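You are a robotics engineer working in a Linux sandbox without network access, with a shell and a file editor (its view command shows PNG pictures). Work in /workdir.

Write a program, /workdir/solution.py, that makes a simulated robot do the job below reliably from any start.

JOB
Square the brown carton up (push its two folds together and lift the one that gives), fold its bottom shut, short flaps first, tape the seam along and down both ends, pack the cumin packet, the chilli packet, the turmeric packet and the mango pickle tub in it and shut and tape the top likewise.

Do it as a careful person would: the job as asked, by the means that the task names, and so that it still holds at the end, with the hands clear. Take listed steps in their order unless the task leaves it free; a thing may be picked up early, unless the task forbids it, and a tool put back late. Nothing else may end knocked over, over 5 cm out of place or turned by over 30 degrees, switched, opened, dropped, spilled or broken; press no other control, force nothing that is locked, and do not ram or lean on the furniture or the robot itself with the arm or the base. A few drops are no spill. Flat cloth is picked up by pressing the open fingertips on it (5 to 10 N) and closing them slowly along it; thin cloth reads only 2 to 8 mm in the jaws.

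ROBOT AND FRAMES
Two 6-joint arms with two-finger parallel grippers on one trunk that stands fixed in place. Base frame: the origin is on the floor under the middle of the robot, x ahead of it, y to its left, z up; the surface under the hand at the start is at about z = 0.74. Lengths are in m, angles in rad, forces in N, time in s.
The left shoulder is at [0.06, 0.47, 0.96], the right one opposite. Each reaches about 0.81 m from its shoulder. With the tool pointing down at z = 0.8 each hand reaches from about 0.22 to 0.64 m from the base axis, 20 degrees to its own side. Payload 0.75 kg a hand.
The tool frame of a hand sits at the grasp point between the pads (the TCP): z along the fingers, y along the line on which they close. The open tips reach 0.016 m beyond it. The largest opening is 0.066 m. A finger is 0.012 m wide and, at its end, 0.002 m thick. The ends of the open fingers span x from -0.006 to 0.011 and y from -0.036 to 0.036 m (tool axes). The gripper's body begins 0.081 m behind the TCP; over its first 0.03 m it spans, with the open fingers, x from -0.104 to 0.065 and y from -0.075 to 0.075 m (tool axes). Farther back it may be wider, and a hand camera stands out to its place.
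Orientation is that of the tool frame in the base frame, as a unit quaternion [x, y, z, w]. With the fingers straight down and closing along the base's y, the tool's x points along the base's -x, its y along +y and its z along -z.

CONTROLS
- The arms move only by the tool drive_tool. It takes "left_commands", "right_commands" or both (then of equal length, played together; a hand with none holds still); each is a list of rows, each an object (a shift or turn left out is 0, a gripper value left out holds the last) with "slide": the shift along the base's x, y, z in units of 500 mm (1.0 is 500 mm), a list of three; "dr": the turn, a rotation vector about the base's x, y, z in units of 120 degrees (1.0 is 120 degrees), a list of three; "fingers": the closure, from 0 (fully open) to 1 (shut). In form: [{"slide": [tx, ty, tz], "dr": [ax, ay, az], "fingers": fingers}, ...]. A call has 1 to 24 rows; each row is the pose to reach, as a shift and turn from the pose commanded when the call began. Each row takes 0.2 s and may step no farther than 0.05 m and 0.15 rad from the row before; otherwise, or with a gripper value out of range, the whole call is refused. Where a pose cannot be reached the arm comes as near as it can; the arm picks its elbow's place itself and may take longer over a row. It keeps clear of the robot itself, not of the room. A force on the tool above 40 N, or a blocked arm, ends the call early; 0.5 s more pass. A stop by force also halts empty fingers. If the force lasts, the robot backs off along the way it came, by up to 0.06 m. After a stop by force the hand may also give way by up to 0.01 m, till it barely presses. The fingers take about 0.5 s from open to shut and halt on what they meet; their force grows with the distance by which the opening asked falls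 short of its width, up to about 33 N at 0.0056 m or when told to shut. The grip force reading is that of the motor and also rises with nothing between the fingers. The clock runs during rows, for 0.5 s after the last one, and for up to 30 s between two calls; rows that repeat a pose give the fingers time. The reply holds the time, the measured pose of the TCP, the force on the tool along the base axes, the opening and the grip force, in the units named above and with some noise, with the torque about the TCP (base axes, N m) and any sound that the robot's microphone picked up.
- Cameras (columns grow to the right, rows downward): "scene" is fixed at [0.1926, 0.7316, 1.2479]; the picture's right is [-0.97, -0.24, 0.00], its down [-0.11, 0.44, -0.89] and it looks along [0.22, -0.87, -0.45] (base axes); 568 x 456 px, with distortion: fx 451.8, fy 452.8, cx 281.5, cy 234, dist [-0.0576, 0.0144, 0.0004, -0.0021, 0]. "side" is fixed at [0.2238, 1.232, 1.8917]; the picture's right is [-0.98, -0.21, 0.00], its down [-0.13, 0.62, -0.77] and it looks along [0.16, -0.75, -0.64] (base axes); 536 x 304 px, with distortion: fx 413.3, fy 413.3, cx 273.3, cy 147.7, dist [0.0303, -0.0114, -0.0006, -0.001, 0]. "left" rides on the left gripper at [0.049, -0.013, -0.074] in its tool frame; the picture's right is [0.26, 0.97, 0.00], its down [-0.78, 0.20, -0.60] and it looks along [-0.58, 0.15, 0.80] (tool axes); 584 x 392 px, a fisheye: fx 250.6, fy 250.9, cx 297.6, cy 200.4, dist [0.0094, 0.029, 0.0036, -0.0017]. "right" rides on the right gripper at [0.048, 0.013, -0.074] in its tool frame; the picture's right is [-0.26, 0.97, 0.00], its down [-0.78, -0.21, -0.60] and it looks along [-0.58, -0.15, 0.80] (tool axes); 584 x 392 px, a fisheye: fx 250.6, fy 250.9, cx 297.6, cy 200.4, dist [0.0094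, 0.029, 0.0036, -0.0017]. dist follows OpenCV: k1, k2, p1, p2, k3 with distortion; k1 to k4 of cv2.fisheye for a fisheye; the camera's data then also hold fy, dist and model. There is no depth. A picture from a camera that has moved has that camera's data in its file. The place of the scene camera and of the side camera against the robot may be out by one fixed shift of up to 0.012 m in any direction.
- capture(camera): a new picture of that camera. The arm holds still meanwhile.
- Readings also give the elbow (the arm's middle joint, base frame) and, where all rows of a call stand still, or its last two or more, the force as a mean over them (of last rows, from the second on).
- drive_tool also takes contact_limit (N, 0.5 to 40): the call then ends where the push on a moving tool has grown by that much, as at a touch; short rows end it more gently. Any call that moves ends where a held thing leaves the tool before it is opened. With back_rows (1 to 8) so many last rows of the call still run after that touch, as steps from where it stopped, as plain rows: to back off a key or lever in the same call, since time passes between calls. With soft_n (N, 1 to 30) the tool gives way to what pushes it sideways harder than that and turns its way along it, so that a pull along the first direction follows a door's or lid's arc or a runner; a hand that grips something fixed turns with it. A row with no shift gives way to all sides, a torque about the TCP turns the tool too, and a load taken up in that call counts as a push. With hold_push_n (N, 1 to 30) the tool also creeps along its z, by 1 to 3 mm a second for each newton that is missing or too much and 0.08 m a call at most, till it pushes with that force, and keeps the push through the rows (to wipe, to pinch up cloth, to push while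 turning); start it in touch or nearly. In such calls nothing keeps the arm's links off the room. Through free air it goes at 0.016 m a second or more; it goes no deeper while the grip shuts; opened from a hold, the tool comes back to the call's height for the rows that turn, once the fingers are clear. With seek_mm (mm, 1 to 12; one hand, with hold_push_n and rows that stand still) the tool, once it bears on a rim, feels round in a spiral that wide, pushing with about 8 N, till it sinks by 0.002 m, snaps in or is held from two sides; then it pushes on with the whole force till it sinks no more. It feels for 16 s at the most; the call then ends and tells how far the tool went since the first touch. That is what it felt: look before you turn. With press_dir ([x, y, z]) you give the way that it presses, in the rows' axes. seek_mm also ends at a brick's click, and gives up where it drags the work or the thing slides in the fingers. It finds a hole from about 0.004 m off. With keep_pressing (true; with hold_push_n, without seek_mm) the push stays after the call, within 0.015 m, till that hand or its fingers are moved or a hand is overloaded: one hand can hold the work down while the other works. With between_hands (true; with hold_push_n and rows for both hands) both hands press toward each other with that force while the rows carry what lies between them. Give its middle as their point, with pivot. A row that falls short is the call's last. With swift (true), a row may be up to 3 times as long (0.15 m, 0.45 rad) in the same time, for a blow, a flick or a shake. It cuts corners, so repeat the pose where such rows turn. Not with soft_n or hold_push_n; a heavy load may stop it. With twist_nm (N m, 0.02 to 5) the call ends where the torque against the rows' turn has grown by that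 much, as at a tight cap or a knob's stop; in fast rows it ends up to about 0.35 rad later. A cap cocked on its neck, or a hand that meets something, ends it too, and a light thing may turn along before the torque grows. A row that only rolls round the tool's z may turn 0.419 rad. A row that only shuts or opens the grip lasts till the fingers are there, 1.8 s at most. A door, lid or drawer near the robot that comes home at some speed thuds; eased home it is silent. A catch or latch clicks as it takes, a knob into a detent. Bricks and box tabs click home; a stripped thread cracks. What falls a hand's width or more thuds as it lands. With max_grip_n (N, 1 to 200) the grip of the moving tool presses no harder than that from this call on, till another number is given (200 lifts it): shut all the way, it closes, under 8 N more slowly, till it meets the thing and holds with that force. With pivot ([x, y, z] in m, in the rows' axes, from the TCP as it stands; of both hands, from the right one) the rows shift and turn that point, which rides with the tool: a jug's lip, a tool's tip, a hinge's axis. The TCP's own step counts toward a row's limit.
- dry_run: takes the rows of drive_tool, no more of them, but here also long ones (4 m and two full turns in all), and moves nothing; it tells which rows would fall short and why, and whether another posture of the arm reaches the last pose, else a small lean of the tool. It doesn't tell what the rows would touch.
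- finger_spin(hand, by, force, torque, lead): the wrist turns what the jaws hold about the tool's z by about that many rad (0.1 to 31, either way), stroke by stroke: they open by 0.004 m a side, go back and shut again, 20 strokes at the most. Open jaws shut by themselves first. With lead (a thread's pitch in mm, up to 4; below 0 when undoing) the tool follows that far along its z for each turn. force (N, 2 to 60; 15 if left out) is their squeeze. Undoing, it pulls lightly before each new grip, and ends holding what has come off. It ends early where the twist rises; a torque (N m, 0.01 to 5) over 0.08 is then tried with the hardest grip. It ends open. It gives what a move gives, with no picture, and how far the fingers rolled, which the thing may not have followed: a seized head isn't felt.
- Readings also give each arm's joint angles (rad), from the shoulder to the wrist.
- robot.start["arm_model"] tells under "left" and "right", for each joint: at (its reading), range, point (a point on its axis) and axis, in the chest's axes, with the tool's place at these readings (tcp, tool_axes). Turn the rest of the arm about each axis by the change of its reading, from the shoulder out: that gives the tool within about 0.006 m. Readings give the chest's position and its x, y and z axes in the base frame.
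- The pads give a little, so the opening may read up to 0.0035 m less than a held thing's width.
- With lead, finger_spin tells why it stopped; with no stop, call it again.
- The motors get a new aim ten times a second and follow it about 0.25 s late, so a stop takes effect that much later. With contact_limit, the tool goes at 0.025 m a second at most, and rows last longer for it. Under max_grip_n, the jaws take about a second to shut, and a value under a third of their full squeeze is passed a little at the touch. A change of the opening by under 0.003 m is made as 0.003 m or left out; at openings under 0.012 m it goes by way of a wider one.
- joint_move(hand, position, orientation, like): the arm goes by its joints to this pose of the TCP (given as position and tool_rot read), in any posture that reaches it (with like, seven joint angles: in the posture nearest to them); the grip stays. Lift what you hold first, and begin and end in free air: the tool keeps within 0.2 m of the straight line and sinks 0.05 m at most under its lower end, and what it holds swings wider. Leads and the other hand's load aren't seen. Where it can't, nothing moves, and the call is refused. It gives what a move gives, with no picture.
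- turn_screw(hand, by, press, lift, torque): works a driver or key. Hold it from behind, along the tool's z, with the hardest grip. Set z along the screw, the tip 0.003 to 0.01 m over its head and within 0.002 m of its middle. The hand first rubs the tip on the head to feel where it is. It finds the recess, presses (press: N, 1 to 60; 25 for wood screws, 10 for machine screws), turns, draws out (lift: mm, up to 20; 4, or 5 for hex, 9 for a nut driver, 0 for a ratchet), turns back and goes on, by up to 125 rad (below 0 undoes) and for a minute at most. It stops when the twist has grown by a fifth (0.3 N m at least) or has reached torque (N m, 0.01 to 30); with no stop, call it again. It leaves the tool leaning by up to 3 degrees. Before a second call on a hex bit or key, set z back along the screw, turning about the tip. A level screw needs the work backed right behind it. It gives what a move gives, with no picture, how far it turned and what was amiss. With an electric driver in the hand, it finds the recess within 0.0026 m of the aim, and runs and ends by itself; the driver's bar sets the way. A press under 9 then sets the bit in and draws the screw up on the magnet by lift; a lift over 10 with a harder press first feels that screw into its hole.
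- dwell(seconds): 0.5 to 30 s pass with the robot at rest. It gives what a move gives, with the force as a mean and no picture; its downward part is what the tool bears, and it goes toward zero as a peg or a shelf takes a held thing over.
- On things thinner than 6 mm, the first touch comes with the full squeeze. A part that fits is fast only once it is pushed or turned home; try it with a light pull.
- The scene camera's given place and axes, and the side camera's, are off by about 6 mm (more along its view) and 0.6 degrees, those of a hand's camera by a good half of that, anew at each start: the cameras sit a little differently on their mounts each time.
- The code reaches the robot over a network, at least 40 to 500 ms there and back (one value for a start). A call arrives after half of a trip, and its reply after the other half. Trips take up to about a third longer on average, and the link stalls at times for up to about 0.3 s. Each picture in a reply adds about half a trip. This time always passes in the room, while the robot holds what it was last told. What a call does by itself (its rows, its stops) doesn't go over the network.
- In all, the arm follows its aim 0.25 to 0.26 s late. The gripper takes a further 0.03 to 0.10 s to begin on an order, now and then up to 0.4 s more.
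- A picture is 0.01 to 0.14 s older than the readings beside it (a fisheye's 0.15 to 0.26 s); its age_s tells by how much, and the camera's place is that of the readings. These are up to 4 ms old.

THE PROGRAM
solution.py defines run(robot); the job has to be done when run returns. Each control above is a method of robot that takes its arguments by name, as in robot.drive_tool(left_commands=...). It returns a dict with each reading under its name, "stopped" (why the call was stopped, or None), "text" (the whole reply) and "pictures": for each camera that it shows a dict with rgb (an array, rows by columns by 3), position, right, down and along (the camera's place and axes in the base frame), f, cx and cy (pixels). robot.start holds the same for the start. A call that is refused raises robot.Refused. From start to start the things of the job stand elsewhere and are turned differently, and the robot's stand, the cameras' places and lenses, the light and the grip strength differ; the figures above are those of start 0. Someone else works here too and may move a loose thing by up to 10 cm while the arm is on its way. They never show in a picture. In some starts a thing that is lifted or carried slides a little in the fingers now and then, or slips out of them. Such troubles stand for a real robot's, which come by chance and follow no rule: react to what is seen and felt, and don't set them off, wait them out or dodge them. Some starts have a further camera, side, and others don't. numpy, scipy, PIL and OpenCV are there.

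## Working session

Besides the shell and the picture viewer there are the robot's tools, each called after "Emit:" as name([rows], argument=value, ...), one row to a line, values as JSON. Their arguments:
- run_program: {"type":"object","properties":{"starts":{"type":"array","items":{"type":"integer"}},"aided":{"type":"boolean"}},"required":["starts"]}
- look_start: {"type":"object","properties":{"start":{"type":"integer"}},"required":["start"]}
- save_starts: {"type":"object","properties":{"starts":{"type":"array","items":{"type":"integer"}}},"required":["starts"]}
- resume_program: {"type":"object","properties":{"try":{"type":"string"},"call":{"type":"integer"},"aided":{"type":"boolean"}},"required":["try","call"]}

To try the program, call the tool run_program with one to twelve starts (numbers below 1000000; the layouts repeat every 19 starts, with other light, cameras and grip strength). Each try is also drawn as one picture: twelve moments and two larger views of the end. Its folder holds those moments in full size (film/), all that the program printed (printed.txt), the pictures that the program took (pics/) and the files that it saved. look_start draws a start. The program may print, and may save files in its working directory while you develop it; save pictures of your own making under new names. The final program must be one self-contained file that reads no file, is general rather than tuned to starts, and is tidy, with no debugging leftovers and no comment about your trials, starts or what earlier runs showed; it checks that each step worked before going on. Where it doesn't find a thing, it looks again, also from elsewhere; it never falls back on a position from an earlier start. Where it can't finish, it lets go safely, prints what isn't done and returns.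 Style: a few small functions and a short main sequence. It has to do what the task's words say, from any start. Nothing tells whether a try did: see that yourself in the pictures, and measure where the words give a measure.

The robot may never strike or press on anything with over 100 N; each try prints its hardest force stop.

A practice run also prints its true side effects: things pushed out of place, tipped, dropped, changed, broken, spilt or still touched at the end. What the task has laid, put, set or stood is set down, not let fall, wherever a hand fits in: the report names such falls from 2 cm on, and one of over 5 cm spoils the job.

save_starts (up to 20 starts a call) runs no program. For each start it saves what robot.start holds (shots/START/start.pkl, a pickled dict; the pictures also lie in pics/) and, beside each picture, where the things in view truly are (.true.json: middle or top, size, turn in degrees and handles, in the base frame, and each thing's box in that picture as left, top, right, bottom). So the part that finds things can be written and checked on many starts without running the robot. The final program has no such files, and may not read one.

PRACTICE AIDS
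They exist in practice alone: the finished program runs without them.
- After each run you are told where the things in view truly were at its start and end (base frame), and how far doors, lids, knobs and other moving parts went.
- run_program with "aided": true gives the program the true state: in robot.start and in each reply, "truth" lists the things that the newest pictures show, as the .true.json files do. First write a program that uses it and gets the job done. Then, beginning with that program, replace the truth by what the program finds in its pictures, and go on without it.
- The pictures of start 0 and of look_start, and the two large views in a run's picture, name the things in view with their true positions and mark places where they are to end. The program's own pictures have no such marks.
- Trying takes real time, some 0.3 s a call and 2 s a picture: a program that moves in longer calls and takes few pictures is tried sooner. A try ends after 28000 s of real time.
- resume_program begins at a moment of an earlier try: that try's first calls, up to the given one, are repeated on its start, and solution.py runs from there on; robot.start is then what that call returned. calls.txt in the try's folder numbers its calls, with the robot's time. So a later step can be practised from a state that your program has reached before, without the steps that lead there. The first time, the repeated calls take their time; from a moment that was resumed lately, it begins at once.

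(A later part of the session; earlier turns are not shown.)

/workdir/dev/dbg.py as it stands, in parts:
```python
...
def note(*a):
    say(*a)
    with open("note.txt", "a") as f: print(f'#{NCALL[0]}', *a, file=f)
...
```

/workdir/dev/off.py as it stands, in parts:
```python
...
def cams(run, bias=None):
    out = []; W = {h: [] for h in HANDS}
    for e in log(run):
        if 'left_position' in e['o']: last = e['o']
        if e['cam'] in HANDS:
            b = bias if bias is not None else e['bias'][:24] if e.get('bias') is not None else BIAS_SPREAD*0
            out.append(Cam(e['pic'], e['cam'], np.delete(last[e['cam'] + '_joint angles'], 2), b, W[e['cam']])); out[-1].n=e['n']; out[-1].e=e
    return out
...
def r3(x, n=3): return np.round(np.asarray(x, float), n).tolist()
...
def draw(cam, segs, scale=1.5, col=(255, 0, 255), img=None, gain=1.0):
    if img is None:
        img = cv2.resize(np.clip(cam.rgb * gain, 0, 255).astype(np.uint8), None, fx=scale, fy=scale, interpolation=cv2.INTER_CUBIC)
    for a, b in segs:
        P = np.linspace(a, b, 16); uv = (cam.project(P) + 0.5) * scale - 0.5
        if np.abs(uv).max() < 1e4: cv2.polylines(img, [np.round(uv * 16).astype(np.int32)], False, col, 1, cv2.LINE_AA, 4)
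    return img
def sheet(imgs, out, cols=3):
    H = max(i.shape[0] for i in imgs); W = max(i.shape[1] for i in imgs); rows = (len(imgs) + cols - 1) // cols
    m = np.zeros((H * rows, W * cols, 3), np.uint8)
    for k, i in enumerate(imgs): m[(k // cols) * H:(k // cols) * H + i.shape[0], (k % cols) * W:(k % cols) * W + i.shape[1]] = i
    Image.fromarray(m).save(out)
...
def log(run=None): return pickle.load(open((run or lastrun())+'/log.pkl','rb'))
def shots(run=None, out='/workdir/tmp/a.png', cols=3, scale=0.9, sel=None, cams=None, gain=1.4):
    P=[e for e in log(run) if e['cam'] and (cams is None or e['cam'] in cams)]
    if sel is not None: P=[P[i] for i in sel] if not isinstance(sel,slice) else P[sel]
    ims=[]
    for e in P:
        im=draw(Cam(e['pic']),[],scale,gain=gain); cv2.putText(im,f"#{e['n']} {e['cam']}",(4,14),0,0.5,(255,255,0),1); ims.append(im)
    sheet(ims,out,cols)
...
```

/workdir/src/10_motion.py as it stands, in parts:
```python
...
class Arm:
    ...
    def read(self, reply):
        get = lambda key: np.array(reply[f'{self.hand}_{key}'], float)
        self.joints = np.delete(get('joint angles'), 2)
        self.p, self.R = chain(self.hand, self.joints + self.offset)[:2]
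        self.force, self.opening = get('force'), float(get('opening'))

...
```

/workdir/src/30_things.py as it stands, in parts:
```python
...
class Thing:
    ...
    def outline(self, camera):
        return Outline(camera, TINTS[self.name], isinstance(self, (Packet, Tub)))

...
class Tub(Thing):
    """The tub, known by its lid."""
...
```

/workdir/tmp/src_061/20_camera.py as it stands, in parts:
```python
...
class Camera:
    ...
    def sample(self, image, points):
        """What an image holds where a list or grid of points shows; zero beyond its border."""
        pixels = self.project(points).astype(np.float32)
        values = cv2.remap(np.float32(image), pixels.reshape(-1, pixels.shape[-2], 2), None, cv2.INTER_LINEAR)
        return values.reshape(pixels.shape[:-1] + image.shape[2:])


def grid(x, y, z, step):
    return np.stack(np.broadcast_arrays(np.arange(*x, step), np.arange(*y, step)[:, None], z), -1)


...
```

View /workdir/runs/065_start244/film.png

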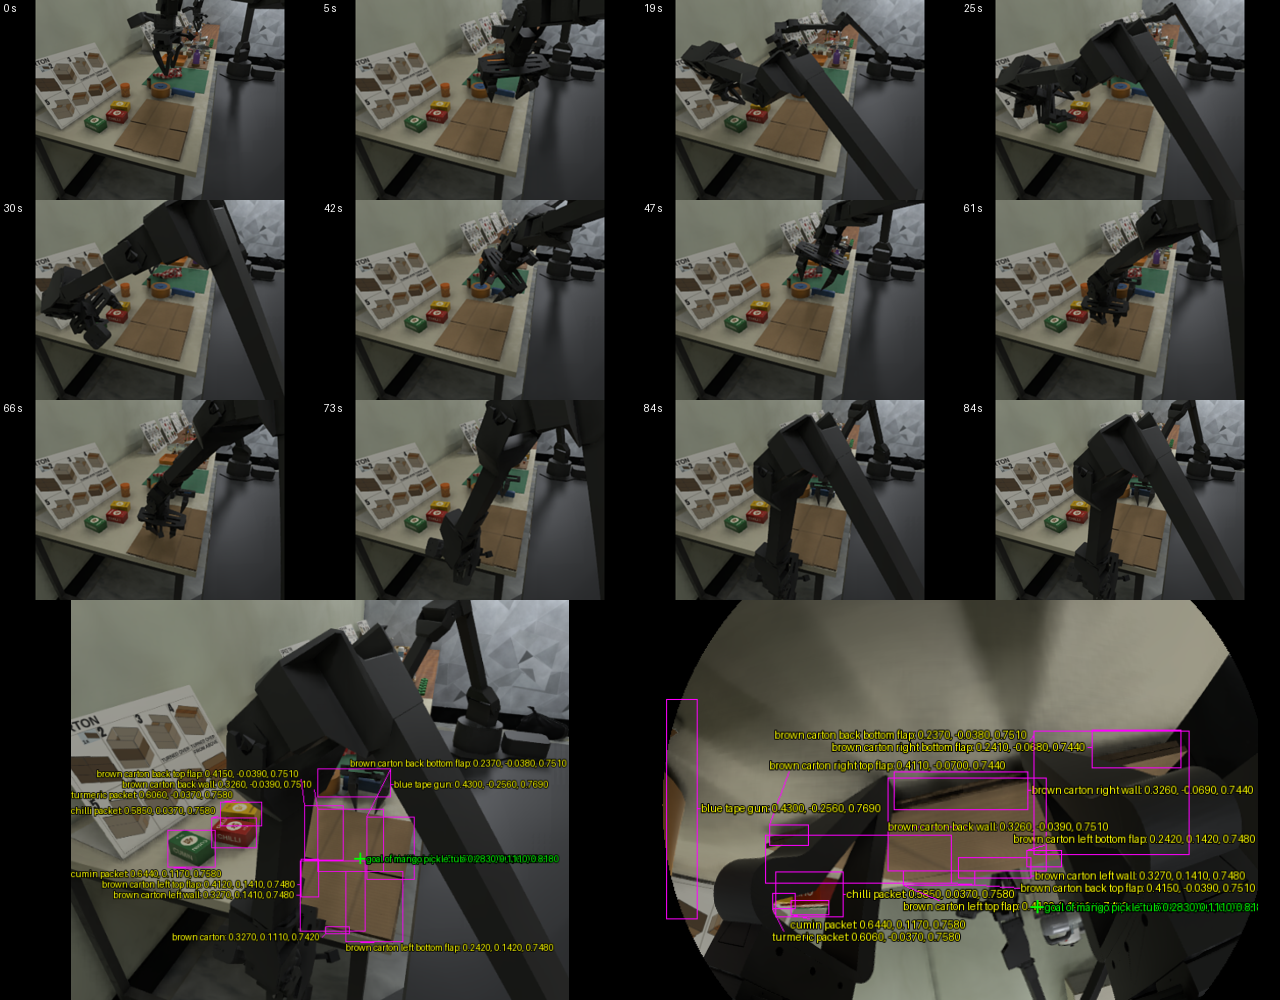

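```bash
cd /workdir && ls shots | tr '\n' ' '; python3 - <<'E'
import json,glob
for s in range(19):
    T={}
    for f in glob.glob(f'shots/{s}/**/*.true.json',recursive=True):
        d=json.load(open(f)); d=d if isinstance(d,list) else d.get('things',d)
        for t in d: T[t['name']]=t
    g=lambda n:(T[n].get('centre') or T[n].get('middle'))[:2] if n in T else None
    print(s,'gun',g('blue tape gun'),T.get('blue tape gun',{}).get('yaw'),'carton',g('brown carton'),'duster',g('duster'),[(k,g(k)) for k in T if 'salt' in k or 'bottle' in k][:1])
E
```

```text
0 1 10 11 12 13 14 15 16 17 18 2 3 4 5 6 7 8 9 0 gun [0.434, -0.271] 0.0 carton [0.335, 0.06] duster None []
1 gun [0.419, -0.267] 0.0 carton [0.385, 0.07] duster None []
2 gun [0.419, -0.217] 0.0 carton [0.385, 0.12] duster None []
3 gun [0.421, -0.26] 4.0 carton [0.395, 0.065] duster None []
4 gun [0.453, -0.262] -3.0 carton [0.324, 0.039] duster None []
5 gun [0.415, -0.273] 1.0 carton [0.346, 0.079] duster None []
6 gun [0.464, -0.166] 3.0 carton None duster None []
7 gun None None carton [0.385, 0.17] duster [0.483, -0.434] [('mister bottle', [0.34, -0.688])]
8 gun None None carton [0.385, 0.02] duster [0.483, -0.584] [('mister bottle', [0.34, -0.838])]
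9 gun [0.413, -0.257] -1.0 carton [0.358, 0.088] duster [0.483, -0.534] []
10 gun [0.414, -0.259] -2.0 carton [0.331, 0.037] duster None []
11 gun [0.419, -0.267] 0.0 carton [0.385, 0.07] duster None []
12 gun [0.423, -0.269] -2.0 carton [0.405, 0.071] duster [0.483, -0.534] []
13 gun None None carton [0.385, 0.12] duster [0.483, -0.484] [('mister bottle', [0.34, -0.738])]
14 gun None None carton [0.403, 0.074] duster [0.483, -0.534] [('mister bottle', [0.34, -0.788])]
15 gun [0.419, -0.267] 0.0 carton [0.385, 0.07] duster None []
16 gun [0.43, -0.256] -7.0 carton [0.39, 0.09] duster None []
17 gun None None carton [0.385, 0.07] duster [0.483, -0.534] [('mister bottle', [0.34, -0.788])]
18 gun [0.419, -0.317] 0.0 carton None duster None []
```

```bash
cd /workdir && cat dev/off.py | head -40; ls dev; sed -n '/===== 4/,$p' runs/065_start232/note.txt | cut -c1-200 | head -70
```

```text
import sys, glob, json, pickle, os
from PIL import Image
for _f in sorted(glob.glob('/workdir/src/[0-8]*.py')): exec(compile(open(_f).read(),_f,'exec'))
def Cam(pic, hand='left', joints=np.zeros(6), bias=BIAS_SPREAD*0, whites=None):
    pic=dict(pic); pic.setdefault('fy',pic['f'])
    c=Camera(pic,hand,joints,bias,[] if whites is None else whites); c.rgb=pic['rgb']; return c
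class R0:
    def __init__(s): s.bias, s.certainty = np.zeros(24), np.diag(BIAS_SPREAD ** -2.0)
    def calibrate(s, b, c): s.bias, s.certainty = b, c
def cams(run, bias=None):
    out = []; W = {h: [] for h in HANDS}
    for e in log(run):
        if 'left_position' in e['o']: last = e['o']
        if e['cam'] in HANDS:
            b = bias if bias is not None else e['bias'][:24] if e.get('bias') is not None else BIAS_SPREAD*0
            out.append(Cam(e['pic'], e['cam'], np.delete(last[e['cam'] + '_joint angles'], 2), b, W[e['cam']])); out[-1].n=e['n']; out[-1].e=e
    return out
def startcams(s):
    S=pickle.load(open(f'/workdir/shots/{s}/start.pkl','rb')); return [Cam(S['pictures'][h],h,np.delete(S[h+'_joint angles'],2)) for h in HANDS]
def overlay(cam, B, scale=0.7, ol=None, gain=1.3):
    im=draw(cam,[],scale,gain=gain)
    if ol is not None:
        for a in ol.points: cv2.circle(im,tuple(np.int32(a*scale)),0,(0,255,255),-1)
    i,sp,n=silhouette(B,cam.p)
    for a in cam.project(np.einsum('nij,nj->ni',B[i],sp)): cv2.circle(im,tuple(np.int32(np.clip(a*scale,-999,999))),1,(255,0,255),-1)
    return im
def all_things(): return [Packet(n+' packet') for n in ('cumin','chilli','turmeric')]+[Tub('mango pickle tub'),Gun()]
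def true_pose(T,th):
    if isinstance(th,LyingCarton): o,y=flat_truth(T); return np.array([*o[:2],y])
    t=T.get('blue tape gun' if th.name=='tape gun' else th.name)
    if t is None: return np.zeros(3)
    return np.array([*t['centre'][:2],t['yaw']+90*('packet' in th.name)])
def perr(th,tp):
    d=(th.yaw-tp[2]+90)%180-90 if 'gun' not in th.name else (th.yaw-tp[2]+180)%360-180
    return f"{(th.middle[0]-tp[0])*1000:.0f},{(th.middle[1]-tp[1])*1000:.0f},{d*('tub' not in th.name):.1f}"
np.set_printoptions(linewidth=200,suppress=True,precision=4)
def r3(x, n=3): return np.round(np.asarray(x, float), n).tolist()
def loadpic(path):
    d = json.load(open(path.replace('.png', '.json'))); d['rgb'] = np.array(Image.open(path).convert('RGB')); return d
def draw(cam, segs, scale=1.5, col=(255, 0, 255), img=None, gain=1.0):
aid.py
base0.py
cal.py
cal2.py
cal3.py
cam.py
contr.py
dbg.py
e1.py
e10.py
e11.py
e12.py
e13.py
e14.py
e15.py
e16.py
e17.py
e18.py
e19.py
e2.py
e20.py
e21.py
e22.py
e23.py
e24.py
e25.py
e26.py
e27.py
e28.py
e29.py
e3.py
e4.py
e5.py
e6.py
e7.py
e8.py
e9.py
fake.py
fit_sag.py
full.py
geo.py
h.py
h2.py
inbox.py
kin.py
kp.py
mont.py
off.py
p4.py
plans.py
pv.py
reach.py
rig.py
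s1.py
s2.py
s3.py
s4.py
s5.py
s6.py
tints.py
tp.py
x1.py
x2.py
x3.py
#205 ===== 4 pack the goods 392s
#215 carton ok [0.73, 0.95] [309,2,91] vs expected [4,2,1] err [14,0,1] [0,0,0,0]  
#218 cumin ok [0.98, 1.0] [580,150,132] vs expected [130,150,-48] err [14,0,1]   
#218 chilli ok [0.86, 0.93] [580,26,6] vs expected [130,26,6] err [14,-1,0]   
#218 turmeric ok [0.82, 0.76] [550,-48,4] vs expected [100,-48,4] err [15,0,1]   
#218 mango ok [0.93, 0.73] [623,-122,0] vs expected [173,-122,0] err [13,4,3]   
#222 cumin ok [0.9, 1.0] [577,150,131] vs expected [-3,0,-1] err [11,0,0]   
#244 carton ok [0.73, 0.95] [312,26,91] vs expected [3,24,0] err [12,-1,1] [0,0,0,0]  
#246 is_packed True
#256 carton ok [0.73, 0.95] [305,-2,91] vs expected [0,-2,1] err [14,-1,1] [0,0,0,0]  
#259 chilli ok [0.93, 0.99] [581,25,6] vs expected [2,-1,0] err [15,-2,0]   
#259 turmeric ok [0.82, 0.7] [552,-47,3] vs expected [2,1,-1] err [17,1,0]   
#259 mango ok [0.92, 0.82] [627,-127,0] vs expected [4,-5,-1] err [17,-1,3]   
#263 chilli ok [0.91, 0.89] [580,27,6] vs expected [-2,2,-1] err [14,0,0]   
#272 chilli ok [0.93, 1.0] [526,105,6] vs expected [-4,0,0] err [13,-1,0]   
#272 turmeric ok [0.84, 0.74] [547,-51,3] vs expected [-5,-4,0] err [12,-3,0]   
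#272 mango ok [0.92, 0.78] [625,-129,0] vs expected [-3,-2,0] err [15,-3,3]   
#276 chilli ok [0.87, 1.0] [525,106,6] vs expected [-2,1,0] err [12,0,0]   
#298 carton ok [0.74, 0.95] [312,0,92] vs expected [6,2,0] err [13,-1,1] [0,0,0,0]  
#300 is_packed True
#303 turmeric ok [0.89, 0.91] [549,-49,2] vs expected [2,2,-1] err [14,-1,-1]   
#303 mango ok [0.97, 0.72] [624,-124,0] vs expected [-1,4,0] err [14,2,3]   
#307 turmeric ok [0.85, 0.96] [550,-49,3] vs expected [1,0,1] err [15,-1,0]   
#323 carton ok [0.72, 0.96] [318,7,93] vs expected [6,7,1] err [14,-3,1] [0,0,0,0]  
#325 is_packed True
#328 mango ok [0.93, 0.8] [627,-128,1] vs expected [3,-3,1] err [17,-2,4]   
#332 mango ok [0.84, 0.59] [641,-79,0] vs expected [14,49,-2] err [9,-22,1]   
#338 carton ok [0.72, 0.96] [319,7,93] vs expected [1,0,0] err [15,-2,1] [0,0,0,0]  
#340 is_packed False
#343 mango ok [0.92, 0.81] [652,-43,1] vs expected [11,36,2] err [14,-5,2]   
#347 mango ok [0.84, 0.39] [660,-37,-2] vs expected [8,6,-4] err [22,1,-1]   
#356 mango ok [0.9, 0.67] [549,-30,-1] vs expected [-1,-7,-2] err [16,-2,0]   
#360 mango ok [0.96, 0.78] [550,-29,1] vs expected [1,2,2] err [17,-1,2]   
#377 carton ok [0.71, 0.96] [300,19,83] vs expected [-18,11,-10] err [14,-1,1] [0,0,0,0]  
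#379 is_packed True
#379 ===== 5 fold the top shut 672s
#387 carton ok [0.71, 0.96] [304,24,84] vs expected [4,6,0] err [15,0,1] [0,76,0,76]  lt=78 rt=52
#396 fold_far_flap  stopped in row 7 (left hand): the force on the tool passed its limit at 40 N (the readings are from after the stop); the commanded pose is now the measured one
#402 carton ok [0.71, 0.96] [296,22,92] vs expected [-8,-2,8] err [16,-1,2] [0,76,0,76]  ft=6 lt=96 rt=52
#411 fold_far_flap  stopped in row 7 (left hand): the force on the tool passed its limit at 40 N (the readings are from after the stop); the commanded pose is now the measured one
#417 carton ok [0.7, 0.97] [285,17,99] vs expected [-10,-5,7] err [14,-2,2] [0,76,0,76]  ft=6 lt=98 rt=52
#426 fold_far_flap  stopped in row 7 (left hand): the force on the tool passed its limit at 40 N (the readings are from after the stop); the commanded pose is now the measured one
#432 carton ok [0.72, 0.96] [307,24,117] vs expected [22,7,18] err [14,-1,1] [0,76,0,76]  ft=8 rt=54
#447 EXC Stopped('something was in the way of the left hand') ['steps', 'shut_top', 'shut', 'ensure', 'locate', 'search', 'survey', 'travel', '_logged', 'follow', 'learn']
```

```bash
cd /workdir && python3 dev/inbox.py 065 2>&1 | tail -40; grep -h calibrated runs/065*/note.txt; sed -n '/^#360/,/^#378/p' runs/065_start232/say.txt | cut -c1-200
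```

```text
start233
  #270  box[314, 24] cum(55,29,25,-11)
  #311  box[308, -18] cum(71,29,25,-11) chi(-60,28,25,6)
  #349  box[316, -12] cum(71,28,25,-11) chi(-68,28,25,6) tur(0,30,22,-3)
  #375  box[316, -12] cum(71,28,25,-11) chi(-68,28,25,6) tur(0,30,22,-3) man(-2,-43,37,30)
start234
  #242  box[315, 20] cum(63,29,25,-9)
  #273  box[327, 13] cum(64,28,25,-9) chi(-68,29,25,11)
  #321  box[304, -1] cum(69,30,25,-10) chi(-69,29,25,10) tur(3,32,22,1)
start235
  #255  box[316, 26] cum(52,29,25,-13)
  #296  box[314, -22] cum(74,29,25,-10) chi(-56,29,25,9)
  #334  box[322, -27] cum(74,28,25,-10) chi(-62,29,25,9) tur(3,31,22,-1)
  #383  box[303, -2] cum(74,29,25,-10) chi(-61,30,25,9) tur(4,32,22,0) man(3,-46,37,-79)
start237
  #262  box[317, 32] cum(44,29,25,-11)
  #303  box[324, -2] cum(59,23,25,-3) chi(-72,29,25,9)
  #341  box[330, 1] cum(62,22,25,-2) chi(-71,30,25,9) tur(-2,31,22,0)
  #390  box[302, -5] cum(61,24,25,-2) chi(-73,29,25,9) tur(-3,32,22,0) man(-4,-41,37,41)
start239
  #243  box[312, 28] cum(40,29,25,-11)
  #297  box[303, 8] cum(47,25,25,1) chi(-80,33,25,1)
  #322  box[308, 17] cum(49,26,25,2) chi(-81,32,25,1) tur(-22,31,30,1)
  #348  box[308, 17] cum(49,26,25,2) chi(-81,32,25,1) tur(-22,31,30,1) man(-1,-47,37,-22)
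start240
  #255  box[310, 30] cum(49,32,25,-2)
  #309  box[311, 8] cum(44,31,25,2) chi(-79,30,25,1)
  #347  box[316, 6] cum(39,31,25,-4) chi(-79,29,25,1) tur(-17,24,30,1)
  #373  box[316, 6] cum(39,31,25,-4) chi(-79,29,25,1) tur(-17,24,30,1) man(-0,-49,37,-74)
start242
  #251  box[310, 17] cum(59,2,25,16)
  #295  box[321, 0] cum(72,-2,25,17) chi(-57,31,25,5)
  #333  box[326, 4] cum(72,-1,25,17) chi(-65,30,25,5) tur(4,29,23,-7)
  #382  box[306, 1] cum(72,-1,25,16) chi(-65,30,25,5) tur(4,29,23,-7) man(-1,-43,37,54)
start243
  #246  box[316, 32] cum(46,29,25,-8)
  #300  box[316, -25] cum(79,26,25,-2) chi(-51,29,25,9)
  #348  box[315, 3] cum(78,27,25,-3) chi(-62,27,25,7) tur(2,31,22,-1)
  #374  box[315, 3] cum(78,26,25,-3) chi(-62,27,25,7) tur(2,30,22,-1) man(1,-48,37,-19)
start244
#31 calibrated [0.385, 0.068, 0.159, 2.374] 0.98 [1,-2,-1,0,0,0,0,0,-1,-1,0,1] [0,1,6,0,-1,0,0,0,1,-2,-1,-2]
#31 calibrated [0.396, 0.064, -25.969, 1.981] 0.97 [2,2,-8,0,0,0,-1,0,0,4,0,-1] [2,4,-1,0,0,0,-1,0,0,2,0,-2]
#31 calibrated [0.336, 0.038, 10.091, 2.344] 0.95 [-4,-1,-1,0,0,0,-1,0,0,3,-2,0] [-6,-1,2,0,0,0,0,0,0,-1,-4,2]
#31 calibrated [0.35, 0.079, 14.262, 2.376] 0.98 [1,3,0,0,0,0,0,0,0,1,-1,-2] [4,1,-3,0,0,0,-1,0,0,3,-1,-2]
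#31 calibrated [0.387, 0.164, 3.28, 2.797] 0.98 [-5,3,-4,0,0,0,-1,0,-1,4,-1,-1] [-5,-3,-1,0,0,0,-1,0,0,1,1,0]
#31 calibrated [0.39, 0.173, -0.182, 1.898] 0.98 [0,0,0,0,0,0,1,0,0,-4,-1,1] [5,2,-2,0,0,0,0,0,0,-1,-1,-2]
#31 calibrated [0.358, 0.09, 5.874, 2.45] 0.97 [0,-1,-5,0,0,0,-1,0,0,1,0,-2] [-1,1,0,0,0,0,0,0,1,1,-1,7]
#31 calibrated [0.39, 0.072, 0.002, 2.751] 0.98 [-1,0,-5,0,0,0,1,0,-1,-4,-1,2] [1,-2,-1,0,0,0,-1,0,0,3,-1,2]
#31 calibrated [0.405, 0.068, 4.131, 2.75] 0.98 [-3,0,-3,0,0,0,1,0,-1,-1,0,3] [2,3,2,0,0,0,0,0,0,0,1,0]
#31 calibrated [0.405, 0.076, -23.451, 2.105] 0.98 [1,4,-5,0,0,0,0,0,0,-1,-1,-2] [-1,-1,-5,0,0,0,-1,0,0,2,0,1]
#31 calibrated [0.386, 0.069, -0.668, 2.867] 0.98 [3,3,-4,0,0,0,0,0,1,0,-1,2] [-1,1,1,0,0,0,-1,0,0,2,2,3]
#31 calibrated [0.392, 0.089, 0.43, 2.464] 0.97 [-2,1,-3,0,0,0,0,0,0,-1,0,-1] [1,5,-1,0,0,0,0,-1,1,-1,-1,3]
```

```bash
cd /workdir && cat dev/inbox.py; sed -n '/===== 4/,$p' runs/065_start234/note.txt | cut -c1-200 | tail -22
```

```text
# inbox.py RUN... : true places of the goods in the carton (along, across, z, yaw) after each packing call
exec(open('/workdir/dev/off.py').read())
for run in sorted(sum([glob.glob(f'/workdir/runs/{a}*') for a in sys.argv[1:] if a[0] == '0'], [])):
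    names={int(l.split()[0][1:]): l.split()[2] for l in open(run + '/say.txt') if l[0] == '#'}
    ends=[int(l.split()[0][1:]) for l in open(run+'/note.txt') if 'is_packed True' in l]
    print(run[-8:])
    for e in log(run):
        if not (e['n'] in ends or '-v' in sys.argv and names.get(e['n']) in ('place','push_aside')): continue
        T=e['TRUTH']; f,b=T['brown carton'],T['back wall']; c=(np.array(f['centre'])+b['centre'])/2
        yaw=(f['yaw']-0)%180; R=turn(Z,yaw); s=f"  #{e['n']} {names.get(e['n'],'')[:5]} box{np.int32(c[:2]*1000).tolist()}"
        if 'state' in e:
            for h in HANDS:
                if h+'_commands' in e['kw']:
                    a=e['state'][h]; l=R.T@(a['p']+a['R']@[0.0025,0,0.016]-c)*1000; s+=f" tip({l[0]:.0f},{-l[1]:.0f},{l[2]+792-740:.0f})o{a['opening']*1000:.0f}"
        for th in all_things()[:4]:
            t=T.get(th.name)
            if t and np.linalg.norm((t['centre']-c)[:2])<0.11 and t['n']>=e['n']-1:
                l=R.T@(t['centre']-c)*1000; s+=f" {th.name[:3]}({l[0]:.0f},{-l[1]:.0f},{t['centre'][2]*1000-740:.0f},{(t['yaw']-yaw+90)%180-90:.0f})"
        print(s)
#245 turmeric ok [0.86, 0.89] [595,1,96] vs expected [-2,0,-1] err [6,-5,-1]   
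#245 mango ok [0.91, 0.69] [592,288,1] vs expected [2,0,3] err [10,-6,-80]   
#249 chilli ok [0.83, 1.0] [625,130,173] vs expected [-3,2,-1] err [3,-6,0]   
#271 carton ok [0.67, 0.93] [332,11,89] vs expected [11,-8,1] err [5,-3,0] [0,0,0,0]  
#273 is_packed True
#283 carton ok [0.72, 0.93] [304,0,91] vs expected [-1,0,1] err [5,-2,0] [0,0,0,0]  
#286 turmeric ok [0.86, 0.78] [598,1,97] vs expected [2,0,1] err [9,-5,0]   
#286 mango ok [0.9, 0.68] [586,292,0] vs expected [-7,4,-2] err [4,-2,-81]   
#290 turmeric ok [0.85, 0.75] [595,-2,97] vs expected [-2,-3,0] err [6,-8,0]   
#299 turmeric ok [0.83, 0.79] [531,105,98] vs expected [1,4,0] err [6,-5,1]   
#299 mango ok [0.96, 0.83] [586,291,-3] vs expected [1,-1,-3] err [4,-3,-84]   
#303 turmeric ok [0.88, 1.0] [531,103,97] vs expected [0,-1,-1] err [6,-7,0]   
#319 carton ok [0.6, 0.91] [309,-3,90] vs expected [6,-3,-1] err [5,-2,0] [0,0,0,0]  
#321 is_packed True
#324 mango ok [0.89, 0.7] [591,287,-2] vs expected [4,-4,1] err [9,-7,-83]   
#328 mango ok [0.94, 0.84] [590,288,2] vs expected [-1,1,4] err [8,-6,-79]   
#345 carton ok [0.57, 0.93] [309,-3,90] vs expected [0,0,0] err [5,-2,0] [0,0,0,0]  
#347 is_packed False
#350 mango NOT FOUND [0.35, 0.0] [590,288,-2] vs expected [0,0,0] err [335,285,75]   
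#353 mango NOT FOUND [0.32, 0.0] [590,288,-2] vs expected [0,0,0] err [335,285,75]   
#356 mango NOT FOUND [0.35, 0.0] [590,288,-2] vs expected [0,0,0] err [335,285,75]   
#356 EXC Failed('the mango pickle tub was not found') ['steps', 'pack', 'ensure', '<lambda>', 'pack', 'locate']
```

```bash
cd /workdir && python3 dev/inbox.py -v 065_start232 2>&1 | tail -22;  awk '/^#3(6[0-9]|7[0-7]) /' runs/065_start232/say.txt | cut -c1-150; python3 dev/inbox.py 065_start229
```

```text
  #293 push_ box[298, 1] tip(-18,47,37)o65 cum(50,30,25,1) chi(-81,31,25,2)
  #294 push_ box[298, 1] tip(-3,42,50)o46 cum(50,30,25,1) chi(-81,31,25,2)
  #295 place box[298, 1] tip(-1,24,244)o46 cum(50,30,25,1) chi(-81,31,25,2)
  #300  box[298, 1] cum(50,30,25,1) chi(-81,31,25,2)
  #313 place box[298, 1] tip(-60,242,265)o50 cum(50,30,25,1) chi(-81,31,25,2)
  #314 place box[298, 1] tip(-5,32,261)o50 cum(50,30,25,1) chi(-81,31,25,2) tur(-1,-3,257,-9)
  #315 place box[298, 1] tip(-1,34,227)o50 cum(50,30,25,1) chi(-81,31,25,2) tur(3,1,222,-9)
  #316 place box[298, 1] tip(-3,58,77)o50 cum(50,30,25,1) chi(-81,31,25,2) tur(1,26,73,-9)
  #317 place box[299, 5] tip(-8,60,41)o48 cum(51,31,25,1) chi(-80,32,25,2) tur(-6,26,39,-5)
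  #318 place box[304, 9] tip(-8,61,33)o48 cum(51,30,25,1) chi(-80,31,25,2) tur(-4,27,32,-6)
  #319 place box[304, 9] tip(-8,61,34)o63 cum(57,30,25,1) chi(-80,31,25,2) tur(-3,26,23,-4)
  #320 place box[304, 9] tip(-9,25,242)o63 cum(57,30,25,1) chi(-80,31,25,2) tur(-3,26,23,-4)
  #325  box[304, 9] cum(57,30,25,1) chi(-80,31,25,2) tur(-3,26,23,-4)
  #366 place box[281, 19] tip(-36,245,268)o50 cum(58,31,25,1) chi(-80,31,25,2) tur(-3,26,23,-4)
  #368 place box[281, 19] tip(-34,16,264)o50 cum(58,31,25,1) chi(-80,31,25,2) tur(-3,26,23,-4) man(-33,14,252,57)
  #369 place box[281, 19] tip(-14,19,223)o50 cum(58,31,25,1) chi(-80,31,25,2) tur(-3,26,23,-4) man(-14,19,210,57)
  #370 place box[281, 19] tip(-17,-21,88)o50 cum(58,31,25,1) chi(-80,31,25,2) tur(-5,25,24,-4) man(-17,-24,72,57)
  #371 place box[281, 19] tip(-15,-22,86)o51 cum(58,31,25,1) chi(-80,31,25,2) tur(-5,25,24,-5) man(-16,-26,72,56)
  #372 place box[285, 20] tip(-13,-39,71)o51 cum(58,32,25,1) chi(-80,33,25,2) tur(-4,30,23,-5) man(-13,-35,66,42)
  #373 place box[286, 19] tip(-18,-24,55)o62 cum(58,31,25,1) chi(-80,32,25,2) tur(-3,31,24,-3) man(-15,-35,65,42)
  #374 place box[286, 19] tip(-24,13,243)o62 cum(58,31,25,1) chi(-80,32,25,2) tur(-4,31,23,-1) man(-18,-35,65,40)
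  #379  box[286, 19] cum(58,31,25,1) chi(-80,32,25,2) tur(-4,31,23,-1) man(-18,-35,65,40)
#361 639s grip R[537,-40,838] e[-2,1,0] 0d F[-14,-11,1] o66 C[358,11,792] -98 90   
#362 641s grip R[550,-29,802] e[4,-4,1] 0d F[-15,-13,2] o66 C[358,11,792] -98 90   
#363 642s grip R[550,-29,802] e[3,-3,0] 0d F[-15,-14,2] o51 C[358,11,792] -98 90   
#364 643s carry R[550,-29,832] e[1,-5,-10] 1d F[2,1,-7] o50 C[358,11,792] -98 90   
#365 644s carry R[538,-38,949] e[-1,5,1] 0d F[2,1,-7] o50 C[358,11,792] -98 90   
#366 646s place R[518,-57,1020] e[-3,2,3] 1d F[14,12,1] o50 C[358,11,792] -98 90   
#368 654s place R[290,-13,1019] e[3,-4,1] 0d F[-9,-16,-8] o50 C[358,11,792] -98 90   
#369 655s place R[298,2,979] e[0,0,0] 0d F[-9,-16,-5] o50 C[358,11,792] -98 90   
#370 658s place R[265,4,833] e[-2,1,10] 1d F[2,5,13] o50 C[358,11,792] -98 90   
#371 659s place R[265,4,821] e[-3,3,21] 2d F[0,0,22] o51 C[358,11,792] -98 90   
#372 661s place R[265,4,810] e[-15,8,17] 2d F[-3,1,17] o51 C[362,12,792] -98 90   
#373 662s place R[265,4,810] e[-1,1,1] 1d F[-3,-3,4] o62 C[362,11,792] -98 90   
#374 664s place R[294,-5,999] e[2,-1,0] 0d F[1,-1,-6] o62 C[362,11,792] -98 90   
#375 668s survey L[228,136,1088] e[2,1,1] 1d F[-2,7,-3] o66 R[228,-121,1088] e[-1,-1,3] 1d F[5,7,4] o66 C[362,11,792] -98 90   
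start229
  #245  box[315, 29] cum(47,25,25,7)
  #299  box[313, 2] cum(45,28,25,1) chi(-79,29,25,2)
  #337  box[322, 17] cum(48,28,25,0) chi(-78,29,25,2) tur(-7,23,23,1)
  #373  box[307, 6] cum(47,29,25,0) chi(-79,29,25,2) tur(-8,24,23,1) man(-4,-45,37,-18)
```

```bash
cd /workdir && ls runs/065_start234/pics | tail -12; ls runs/065_start232/pics | sed -n '70,100p' | tr '\n' ' '; cat v.sh; sed -n 40,80p dev/off.py
```

```text
398_left.json
398_left.png
399_right.json
399_right.png
401_left.json
401_left.png
402_right.json
402_right.png
404_left.json
404_left.png
405_right.json
405_right.png
143_left.png 144_right.json 144_right.png 156_left.json 156_left.png 157_right.json 157_right.png 168_left.json 168_left.png 169_right.json 169_right.png 171_left.json 171_left.png 172_right.json 172_right.png 177_right.json 177_right.png 189_left.json 189_left.png 197_left.json 197_left.png 219_left.json 219_left.png 220_right.json 220_right.png 222_left.json 222_left.png 224_left.json 224_left.png 225_right.json 225_right.png #!/bin/bash
cd /workdir; date; R=$(ls -d runs/* | tail -1); echo $R; tail -n ${2:-60} $R/say.txt; python3 -c "exec(open('dev/off.py').read()); shots($1)"
def draw(cam, segs, scale=1.5, col=(255, 0, 255), img=None, gain=1.0):
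    if img is None:
        img = cv2.resize(np.clip(cam.rgb * gain, 0, 255).astype(np.uint8), None, fx=scale, fy=scale, interpolation=cv2.INTER_CUBIC)
    for a, b in segs:
        P = np.linspace(a, b, 16); uv = (cam.project(P) + 0.5) * scale - 0.5
        if np.abs(uv).max() < 1e4: cv2.polylines(img, [np.round(uv * 16).astype(np.int32)], False, col, 1, cv2.LINE_AA, 4)
    return img
def sheet(imgs, out, cols=3):
    H = max(i.shape[0] for i in imgs); W = max(i.shape[1] for i in imgs); rows = (len(imgs) + cols - 1) // cols
    m = np.zeros((H * rows, W * cols, 3), np.uint8)
    for k, i in enumerate(imgs): m[(k // cols) * H:(k // cols) * H + i.shape[0], (k % cols) * W:(k % cols) * W + i.shape[1]] = i
    Image.fromarray(m).save(out)
def loop(P): return [(P[i], P[(i + 1) % len(P)]) for i in range(len(P))]
def lastrun(): return sorted(glob.glob('/workdir/runs/*'))[-1]
def rectify(cam, o, ex, ey, xr, yr, res=0.0004, gain=1.0, grid=0.02):
    xs = np.arange(xr[0], xr[1], res); ys = np.arange(yr[0], yr[1], res)
    X = np.asarray(o) + xs[None, :, None] * np.asarray(ex) + ys[:, None, None] * np.asarray(ey)
    uv = cam.project(X).astype(np.float32)
    im = cv2.remap(np.clip(cam.rgb * gain, 0, 255).astype(np.uint8), uv[..., 0], uv[..., 1], cv2.INTER_CUBIC)
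    if grid:
        ov = im.copy()
        for g in np.arange(np.ceil(xr[0] / grid), xr[1] / grid):
            i = int(round((g * grid - xr[0]) / res)); cv2.line(ov, (i, 0), (i, len(ys)), (255, 0, 0), 1)
        for g in np.arange(np.ceil(yr[0] / grid), yr[1] / grid):
            i = int(round((g * grid - yr[0]) / res)); cv2.line(ov, (0, i), (len(xs), i), (255, 0, 0), 1)
        im = cv2.addWeighted(im, 0.7, ov, 0.3, 0)
        for g in np.arange(np.ceil(xr[0] / grid), xr[1] / grid):
            cv2.putText(im, f'{g*grid*1000:.0f}', (int((g * grid - xr[0]) / res) + 1, 10), 0, 0.35, (255, 255, 0), 1)
        for g in np.arange(np.ceil(yr[0] / grid), yr[1] / grid):
            cv2.putText(im, f'{g*grid*1000:.0f}', (1, int((g * grid - yr[0]) / res) - 1), 0, 0.35, (255, 255, 0), 1)
    return im
def plot(series, w=260, h=200, title='', rng=None):
    im = np.full((h, w, 3), 255, np.uint8); A = np.vstack([np.c_[x, y] for x, y in series])
    lo, hi = (A.min(0), A.max(0)) if rng is None else (np.array(rng[0]), np.array(rng[1]))
    T = lambda P: ((P - lo) / (hi - lo + 1e-9) * [w - 20, -(h - 30)] + [10, h - 10]).astype(np.int32)
    cv2.line(im, tuple(T(np.array([lo[0], 0]))), tuple(T(np.array([hi[0], 0]))), (200, 200, 200))
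    for (x, y), c in zip(series, [(255, 0, 0), (0, 150, 0), (0, 0, 255), (200, 120, 0), (150, 0, 150), (0, 150, 150)] * 5):
        P = T(np.c_[x, y]); cv2.polylines(im, [P], False, c, 1, cv2.LINE_AA)
        for p in P: cv2.circle(im, tuple(p), 1, c, -1)
    cv2.putText(im, f'{title} y {lo[1]:.3g}..{hi[1]:.3g}', (2, 12), 0, 0.4, (0, 0, 0), 1)
    return im
```

```bash
cd /workdir && awk '/^#3(2[6-9]|[3-5][0-9]) /' runs/065_start232/say.txt | cut -c1-170; for r in runs/06[45]_*; do n=$(grep -n ' place ' $r/say.txt | tail -5 | head -3 | cut -d: -f2 | awk '{print $4,$5,$6,$7}' | tr '\n' '|'); echo ${r: -3} $n; done
```

```text
#326 584s survey L[473,61,1058] e[1,0,3] 0d F[-12,11,-6] o66 R[534,-253,1058] e[0,0,-2] 1d F[-13,-4,-4] o66 C[381,15,792] -88 90   
#329 588s park L[300,300,1040] e[-1,0,0] 0d F[6,-5,3] o66 C[381,15,792] -88 90   
#330 590s approach R[590,-150,1017] e[-4,3,2] 1d F[-16,-10,-6] o66 C[381,15,792] -88 90   
#331 592s approach R[608,-139,847] e[-1,5,2] 1d F[2,1,4] o66 C[381,15,792] -88 90   
#333 593s withdraw L[298,302,1039] e[0,2,-1] 0d F[5,-6,3] o66 R[608,-133,849] e[0,-1,-1] 0d F[-15,-9,1] o66 C[381,15,792] -88 90   
#334 594s draw_back L[298,304,1078] e[-2,1,1] 0d F[-1,-1,-4] o66 C[381,15,792] -88 90   
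#335 596s draw_back R[587,-148,1020] e[5,-9,-6] 1d F[-13,-7,-6] o66 C[381,15,792] -88 90   
#336 599s survey L[228,136,1088] e[2,0,2] 1d F[-3,6,-3] o66 R[228,-122,1088] e[1,-2,1] 0d F[4,8,4] o66 C[381,15,792] -88 90   
#339 604s is_packed L[301,51,1070] e[-1,1,1] 0d F[-9,14,-8] o66 C[381,15,792] -88 90   
#341 606s survey L[499,91,1058] e[3,0,3] 1d F[-10,6,-3] o66 R[551,-208,1058] e[1,-1,-1] 1d F[-15,-7,-6] o66 C[381,15,792] -88 90   
#344 614s park L[300,300,1040] e[-3,-1,-1] 1d F[6,-5,2] o66 C[381,15,792] -88 90   
#345 616s approach R[605,-62,998] e[-1,2,-1] 1d F[2,2,4] o66 C[381,15,792] -88 90   
#346 618s approach R[605,-62,828] e[-1,2,4] 0d F[2,1,3] o66 C[381,15,792] -88 90   
#348 619s grip R[620,-52,822] e[0,-2,-1] 0d F[-11,-9,4] o66 C[381,15,792] -88 90   
#349 621s grip R[650,-41,798] e[1,0,0] 0d F[-14,-12,6] o66 C[381,15,792] -88 90   
#350 622s grip R[650,-41,798] e[2,0,1] 0d F[-2,-3,4] o51 C[381,15,792] -88 90   
#351 625s draw_near R[540,-27,798] e[6,-2,2] 1d F[-1,-3,5] o50 C[364,13,792] -95 90   
#352 626s let_go R[540,-27,798] e[4,-2,-2] 1d F[-2,-4,3] o66 C[363,13,792] -95 90   
#353 629s let_go R[517,-36,1016] e[0,1,-5] 0d F[1,-1,-7] o66 C[358,11,792] -98 90   
#354 631s survey L[460,106,1058] e[3,2,-1] 1d F[-9,9,-5] o66 R[460,-152,1058] e[-1,1,-4] 0d F[1,1,-4] o66 C[358,11,792] -98 90   
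#357 634s park L[300,300,1040] e[-3,-3,0] 1d F[6,-6,2] o66 C[358,11,792] -98 90   
#358 636s approach R[519,-56,1017] e[-1,1,2] 0d F[-14,-14,-7] o66 C[358,11,792] -98 90   
#359 638s approach R[532,-44,847] e[0,2,0] 0d F[1,0,3] o66 C[358,11,792] -98 90   
212 R[270,-6,833] e[0,1,2] 0d F[1,3,2]|R[270,-6,821] e[0,1,2] 0d F[0,3,2]|R[270,-6,810] e[-1,1,1] 0d F[1,2,2]|
229 R[255,3,833] e[1,-3,1] 1d F[0,2,2]|R[255,3,821] e[1,-2,1] 1d F[1,2,3]|R[255,3,810] e[1,-2,-1] 0d F[-2,-3,2]|
231
232 R[265,4,833] e[-2,1,10] 1d F[2,5,13]|R[265,4,821] e[-3,3,21] 2d F[0,0,22]|R[265,4,810] e[-15,8,17] 2d F[-3,1,17]|
233 R[270,-11,833] e[0,-2,-1] 0d F[0,2,2]|R[270,-11,821] e[1,-3,-1] 0d F[1,2,2]|R[270,-11,810] e[1,-2,1] 0d F[0,2,2]|
234 L[256,-3,833] e[3,1,-1] 1d F[0,0,2]|L[256,-3,821] e[3,2,-1] 1d F[0,-1,2]|L[256,-3,810] e[3,1,0] 1d F[1,-1,2]|
235 R[257,1,833] e[-2,1,1] 0d F[1,3,2]|R[257,1,821] e[-3,1,0] 0d F[-1,0,2]|R[257,1,810] e[-2,0,-1] 1d F[-1,0,2]|
237 R[252,-6,833] e[2,0,0] 0d F[0,1,2]|R[252,-6,821] e[2,-1,1] 0d F[0,2,2]|R[252,-6,810] e[2,0,0] 1d F[0,0,2]|
239 R[261,19,833] e[0,-2,0] 0d F[1,1,2]|R[261,19,821] e[0,-2,-1] 0d F[-1,2,2]|R[261,19,810] e[0,-4,-1] 1d F[-2,-3,3]|
240 R[263,5,833] e[0,-1,0] 0d F[0,0,3]|R[263,5,821] e[0,-1,0] 0d F[0,1,3]|R[263,5,810] e[0,-2,-1] 0d F[0,-2,2]|
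242 R[256,3,833] e[1,0,-1] 0d F[1,3,2]|R[256,3,821] e[1,-1,0] 0d F[0,2,2]|R[256,3,810] e[0,-2,-1] 0d F[0,3,2]|
243 R[264,0,833] e[-1,0,4] 0d F[1,3,2]|R[264,0,821] e[0,2,4] 1d F[1,2,2]|R[264,0,810] e[0,2,4] 1d F[0,3,3]|
244
```

```bash
cd /workdir && cat > dev/ip.py <<'E'
exec(open('/workdir/dev/off.py').read())
ims=[]
for run in sorted(glob.glob('/workdir/runs/065*')):
    ns=[int(l.split()[0][1:]) for l in open(run+'/note.txt') if 'is_packed' in l]
    if not ns: continue
    C={c.n:c for c in cams(run)}
    c=C[ns[-1]]; im=draw(c,[],1.0)[60:330,130:460].copy()
    th=Tub('mango pickle tub'); v=th.outline(c).vote[60:330,130:460]>0
    im[cv2.Canny(np.uint8(v)*255,50,100)>0]=(0,255,255)
    cv2.putText(im,run[-3:]+c.hand,(3,12),0,0.5,(255,255,0),1); ims.append(im)
sheet(ims,'/workdir/tmp/a.png',4)
E
python3 dev/ip.py
```

```text
(no output)
```

View /workdir/tmp/a.png

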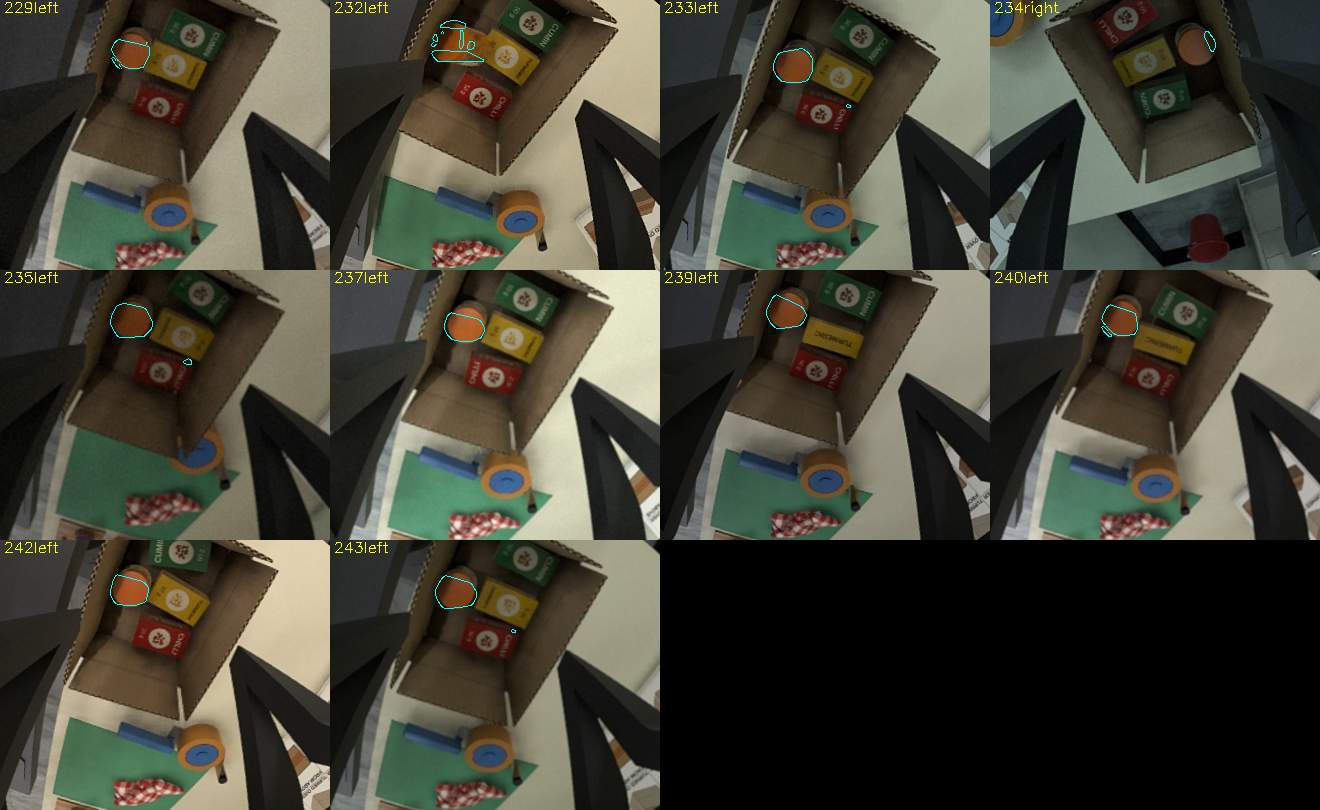

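```bash
cd /workdir && cat > dev/ip2.py <<'E'
exec(open('/workdir/dev/off.py').read())
for run in sorted(glob.glob('/workdir/runs/065*')):
    ns=[int(l.split()[0][1:]) for l in open(run+'/note.txt') if 'is_packed' in l]
    if not ns: continue
    CC=cams(run); C={c.n:c for c in CC}
    def lid(c):
        t=c.e['TRUTH']['mango pickle tub']; P=grid((-0.014,0.015),(-0.014,0.015),0.034,0.004).reshape(-1,3)+t['centre']+(c.R[:,0]*0)
        return P
    c=C[ns[-1]]; T=c.e['TRUTH']; f,b=T['brown carton'],T['back wall']; m=(np.array(f['centre'])+b['centre'])/2
    P=lid(c)+[0.005,0,0]; v=c.sample(c.tint,P); q=lambda v: ' '.join(str(r3(np.percentile(v[:,k],[10,50,90]),2)) for k in (0,1))
    c0=C[ns[0]]; T=c0.e['TRUTH']; f,b=T['brown carton'],T['back wall']; m=(np.array(f['centre'])+b['centre'])/2
    F=grid((-0.07,0.07),(-0.1,0.0),0.8,0.004).reshape(-1,3)+m*[1,1,0]; w=c0.sample(c0.tint,F)
    print(run[-3:],'lid',q(v),'card',' '.join(str(r3(np.percentile(w[:,k],[1,50,99]),2)) for k in (0,1)))
E
python3 dev/ip2.py; sed -n '/===== 6/,$p' runs/065_start240/note.txt | grep -v "\['\?\"\?\s*\"\?rip" | cut -c1-170 | head -70
```

```text
229 lid [1.03, 1.21, 1.35] [-0.14, 0.0, 0.12] card [0.22, 0.32, 0.84] [-0.09, -0.01, 0.31]
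232 lid [1.47, 1.93, 2.07] [0.31, 0.59, 0.7] card [0.18, 0.31, 0.79] [-0.05, 0.0, 0.25]
233 lid [1.17, 1.3, 1.47] [-0.03, 0.06, 0.19] card [0.24, 0.32, 0.73] [-0.05, 0.0, 0.25]
234 lid [0.6, 0.72, 0.88] [-0.29, -0.26, -0.19] card [0.23, 0.31, 0.75] [-0.05, 0.0, 0.25]
235 lid [1.16, 1.27, 1.46] [-0.03, 0.05, 0.19] card [0.23, 0.32, 0.8] [-0.11, 0.01, 0.25]
237 lid [1.05, 1.22, 1.36] [-0.09, 0.02, 0.13] card [0.21, 0.29, 0.76] [-0.07, -0.01, 0.24]
239 lid [1.02, 1.2, 1.36] [-0.13, -0.02, 0.09] card [0.18, 0.31, 0.71] [-0.06, -0.0, 0.21]
240 lid [0.99, 1.14, 1.29] [-0.14, -0.05, 0.04] card [0.25, 0.32, 0.77] [-0.07, -0.01, 0.23]
242 lid [1.05, 1.24, 1.37] [-0.09, 0.02, 0.11] card [0.24, 0.31, 0.77] [-0.05, -0.0, 0.25]
243 lid [1.09, 1.24, 1.4] [-0.09, 0.02, 0.12] card [0.24, 0.32, 0.76] [-0.05, 0.0, 0.25]
#419 ===== 6 tape the top 778s
#422 tape ok [0.81, 0.84] [421,-306,1] vs expected [1,-1,0] err [-3,-2,0]   
#426 tape ok [0.87, 0.67] [421,-306,1] vs expected [0,0,0] err [-3,-2,0]   
#437 SIGHT 0.87 seen [1,1,0] true [3,2,1] roller err [1,0,7]
#440 tape_far_end  rip 
#443 tape_far_end  snap, rip, rip 
#444 SIGHT 0.91 seen [3,3,-1] true [4,1,0] roller err [-2,0,4]
#447 hold_edge  rip 
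#449 tape_near_end  rip, rip, rip, rip rip 
#451 tape_near_end  rip, snap, rip 
#452 tape_near_end  snap 
#465 carton ok [0.96, 0.99] [391,9,-22] vs expected [-2,3,1] err [1,-1,0] [90,90,90,90]  
#468 tape ok [0.81, 0.9] [426,-279,1] vs expected [7,-4,0] err [-1,-5,0]   
#472 tape ok [0.87, 0.65] [427,-278,0] vs expected [1,1,-1] err [0,-4,-1]   
#483 SIGHT 0.95 seen [1,2,-1] true [2,1,3] roller err [0,0,5]
#486 tape_far_end  rip, rip 
#489 tape_far_end  rip, rip 
#490 SIGHT 0.93 seen [2,1,0] true [2,0,2] roller err [-1,0,4]
#495 tape_near_end  rip, rip, rip rip 
#497 tape_near_end  rip, snap, rip 
#498 tape_near_end  snap 
#511 carton ok [0.97, 0.99] [391,10,-21] vs expected [0,1,1] err [1,-2,0] [90,90,90,90]  
#514 tape ok [0.82, 0.9] [421,-277,2] vs expected [2,-2,1] err [-2,-3,0]   
#518 tape ok [0.85, 0.62] [423,-277,1] vs expected [2,-1,-1] err [0,-3,-1]   
#529 SIGHT 0.96 seen [1,3,0] true [2,2,3] roller err [-1,0,7]
#532 tape_far_end  rip, rip 
#535 tape_far_end  rip, rip 
#536 SIGHT 0.87 seen [2,3,0] true [2,0,3] roller err [-2,0,3]
#541 tape_near_end  rip, rip, rip rip 
#543 tape_near_end  rip, rip, snap, rip 
#544 tape_near_end  snap 
#557 carton ok [0.96, 0.98] [391,12,-20] vs expected [0,1,0] err [1,-1,1] [90,90,90,90]  
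#560 tape ok [0.84, 0.89] [422,-278,2] vs expected [3,-3,1] err [-3,-3,0]   
#564 tape ok [0.87, 0.69] [425,-278,1] vs expected [2,0,-1] err [0,-3,-1]   
#575 SIGHT 0.9 seen [1,5,-1] true [2,5,3] roller err [0,0,6]
#578 tape_far_end  rip, rip 
#579 tape_far_end  rip 
#581 tape_far_end  rip, rip 
#582 SIGHT 0.88 seen [2,4,0] true [2,3,2] roller err [-1,0,2]
#587 tape_near_end  rip, rip, rip rip 
#589 tape_near_end  rip, snap, rip 
#590 tape_near_end  snap 
#603 carton ok [0.96, 0.98] [391,13,-20] vs expected [0,1,1] err [1,-2,0] [90,90,90,90]  
#603 EXC Failed('could not tape the seam') ['steps', 'tape_top', 'tape', 'ensure']
```

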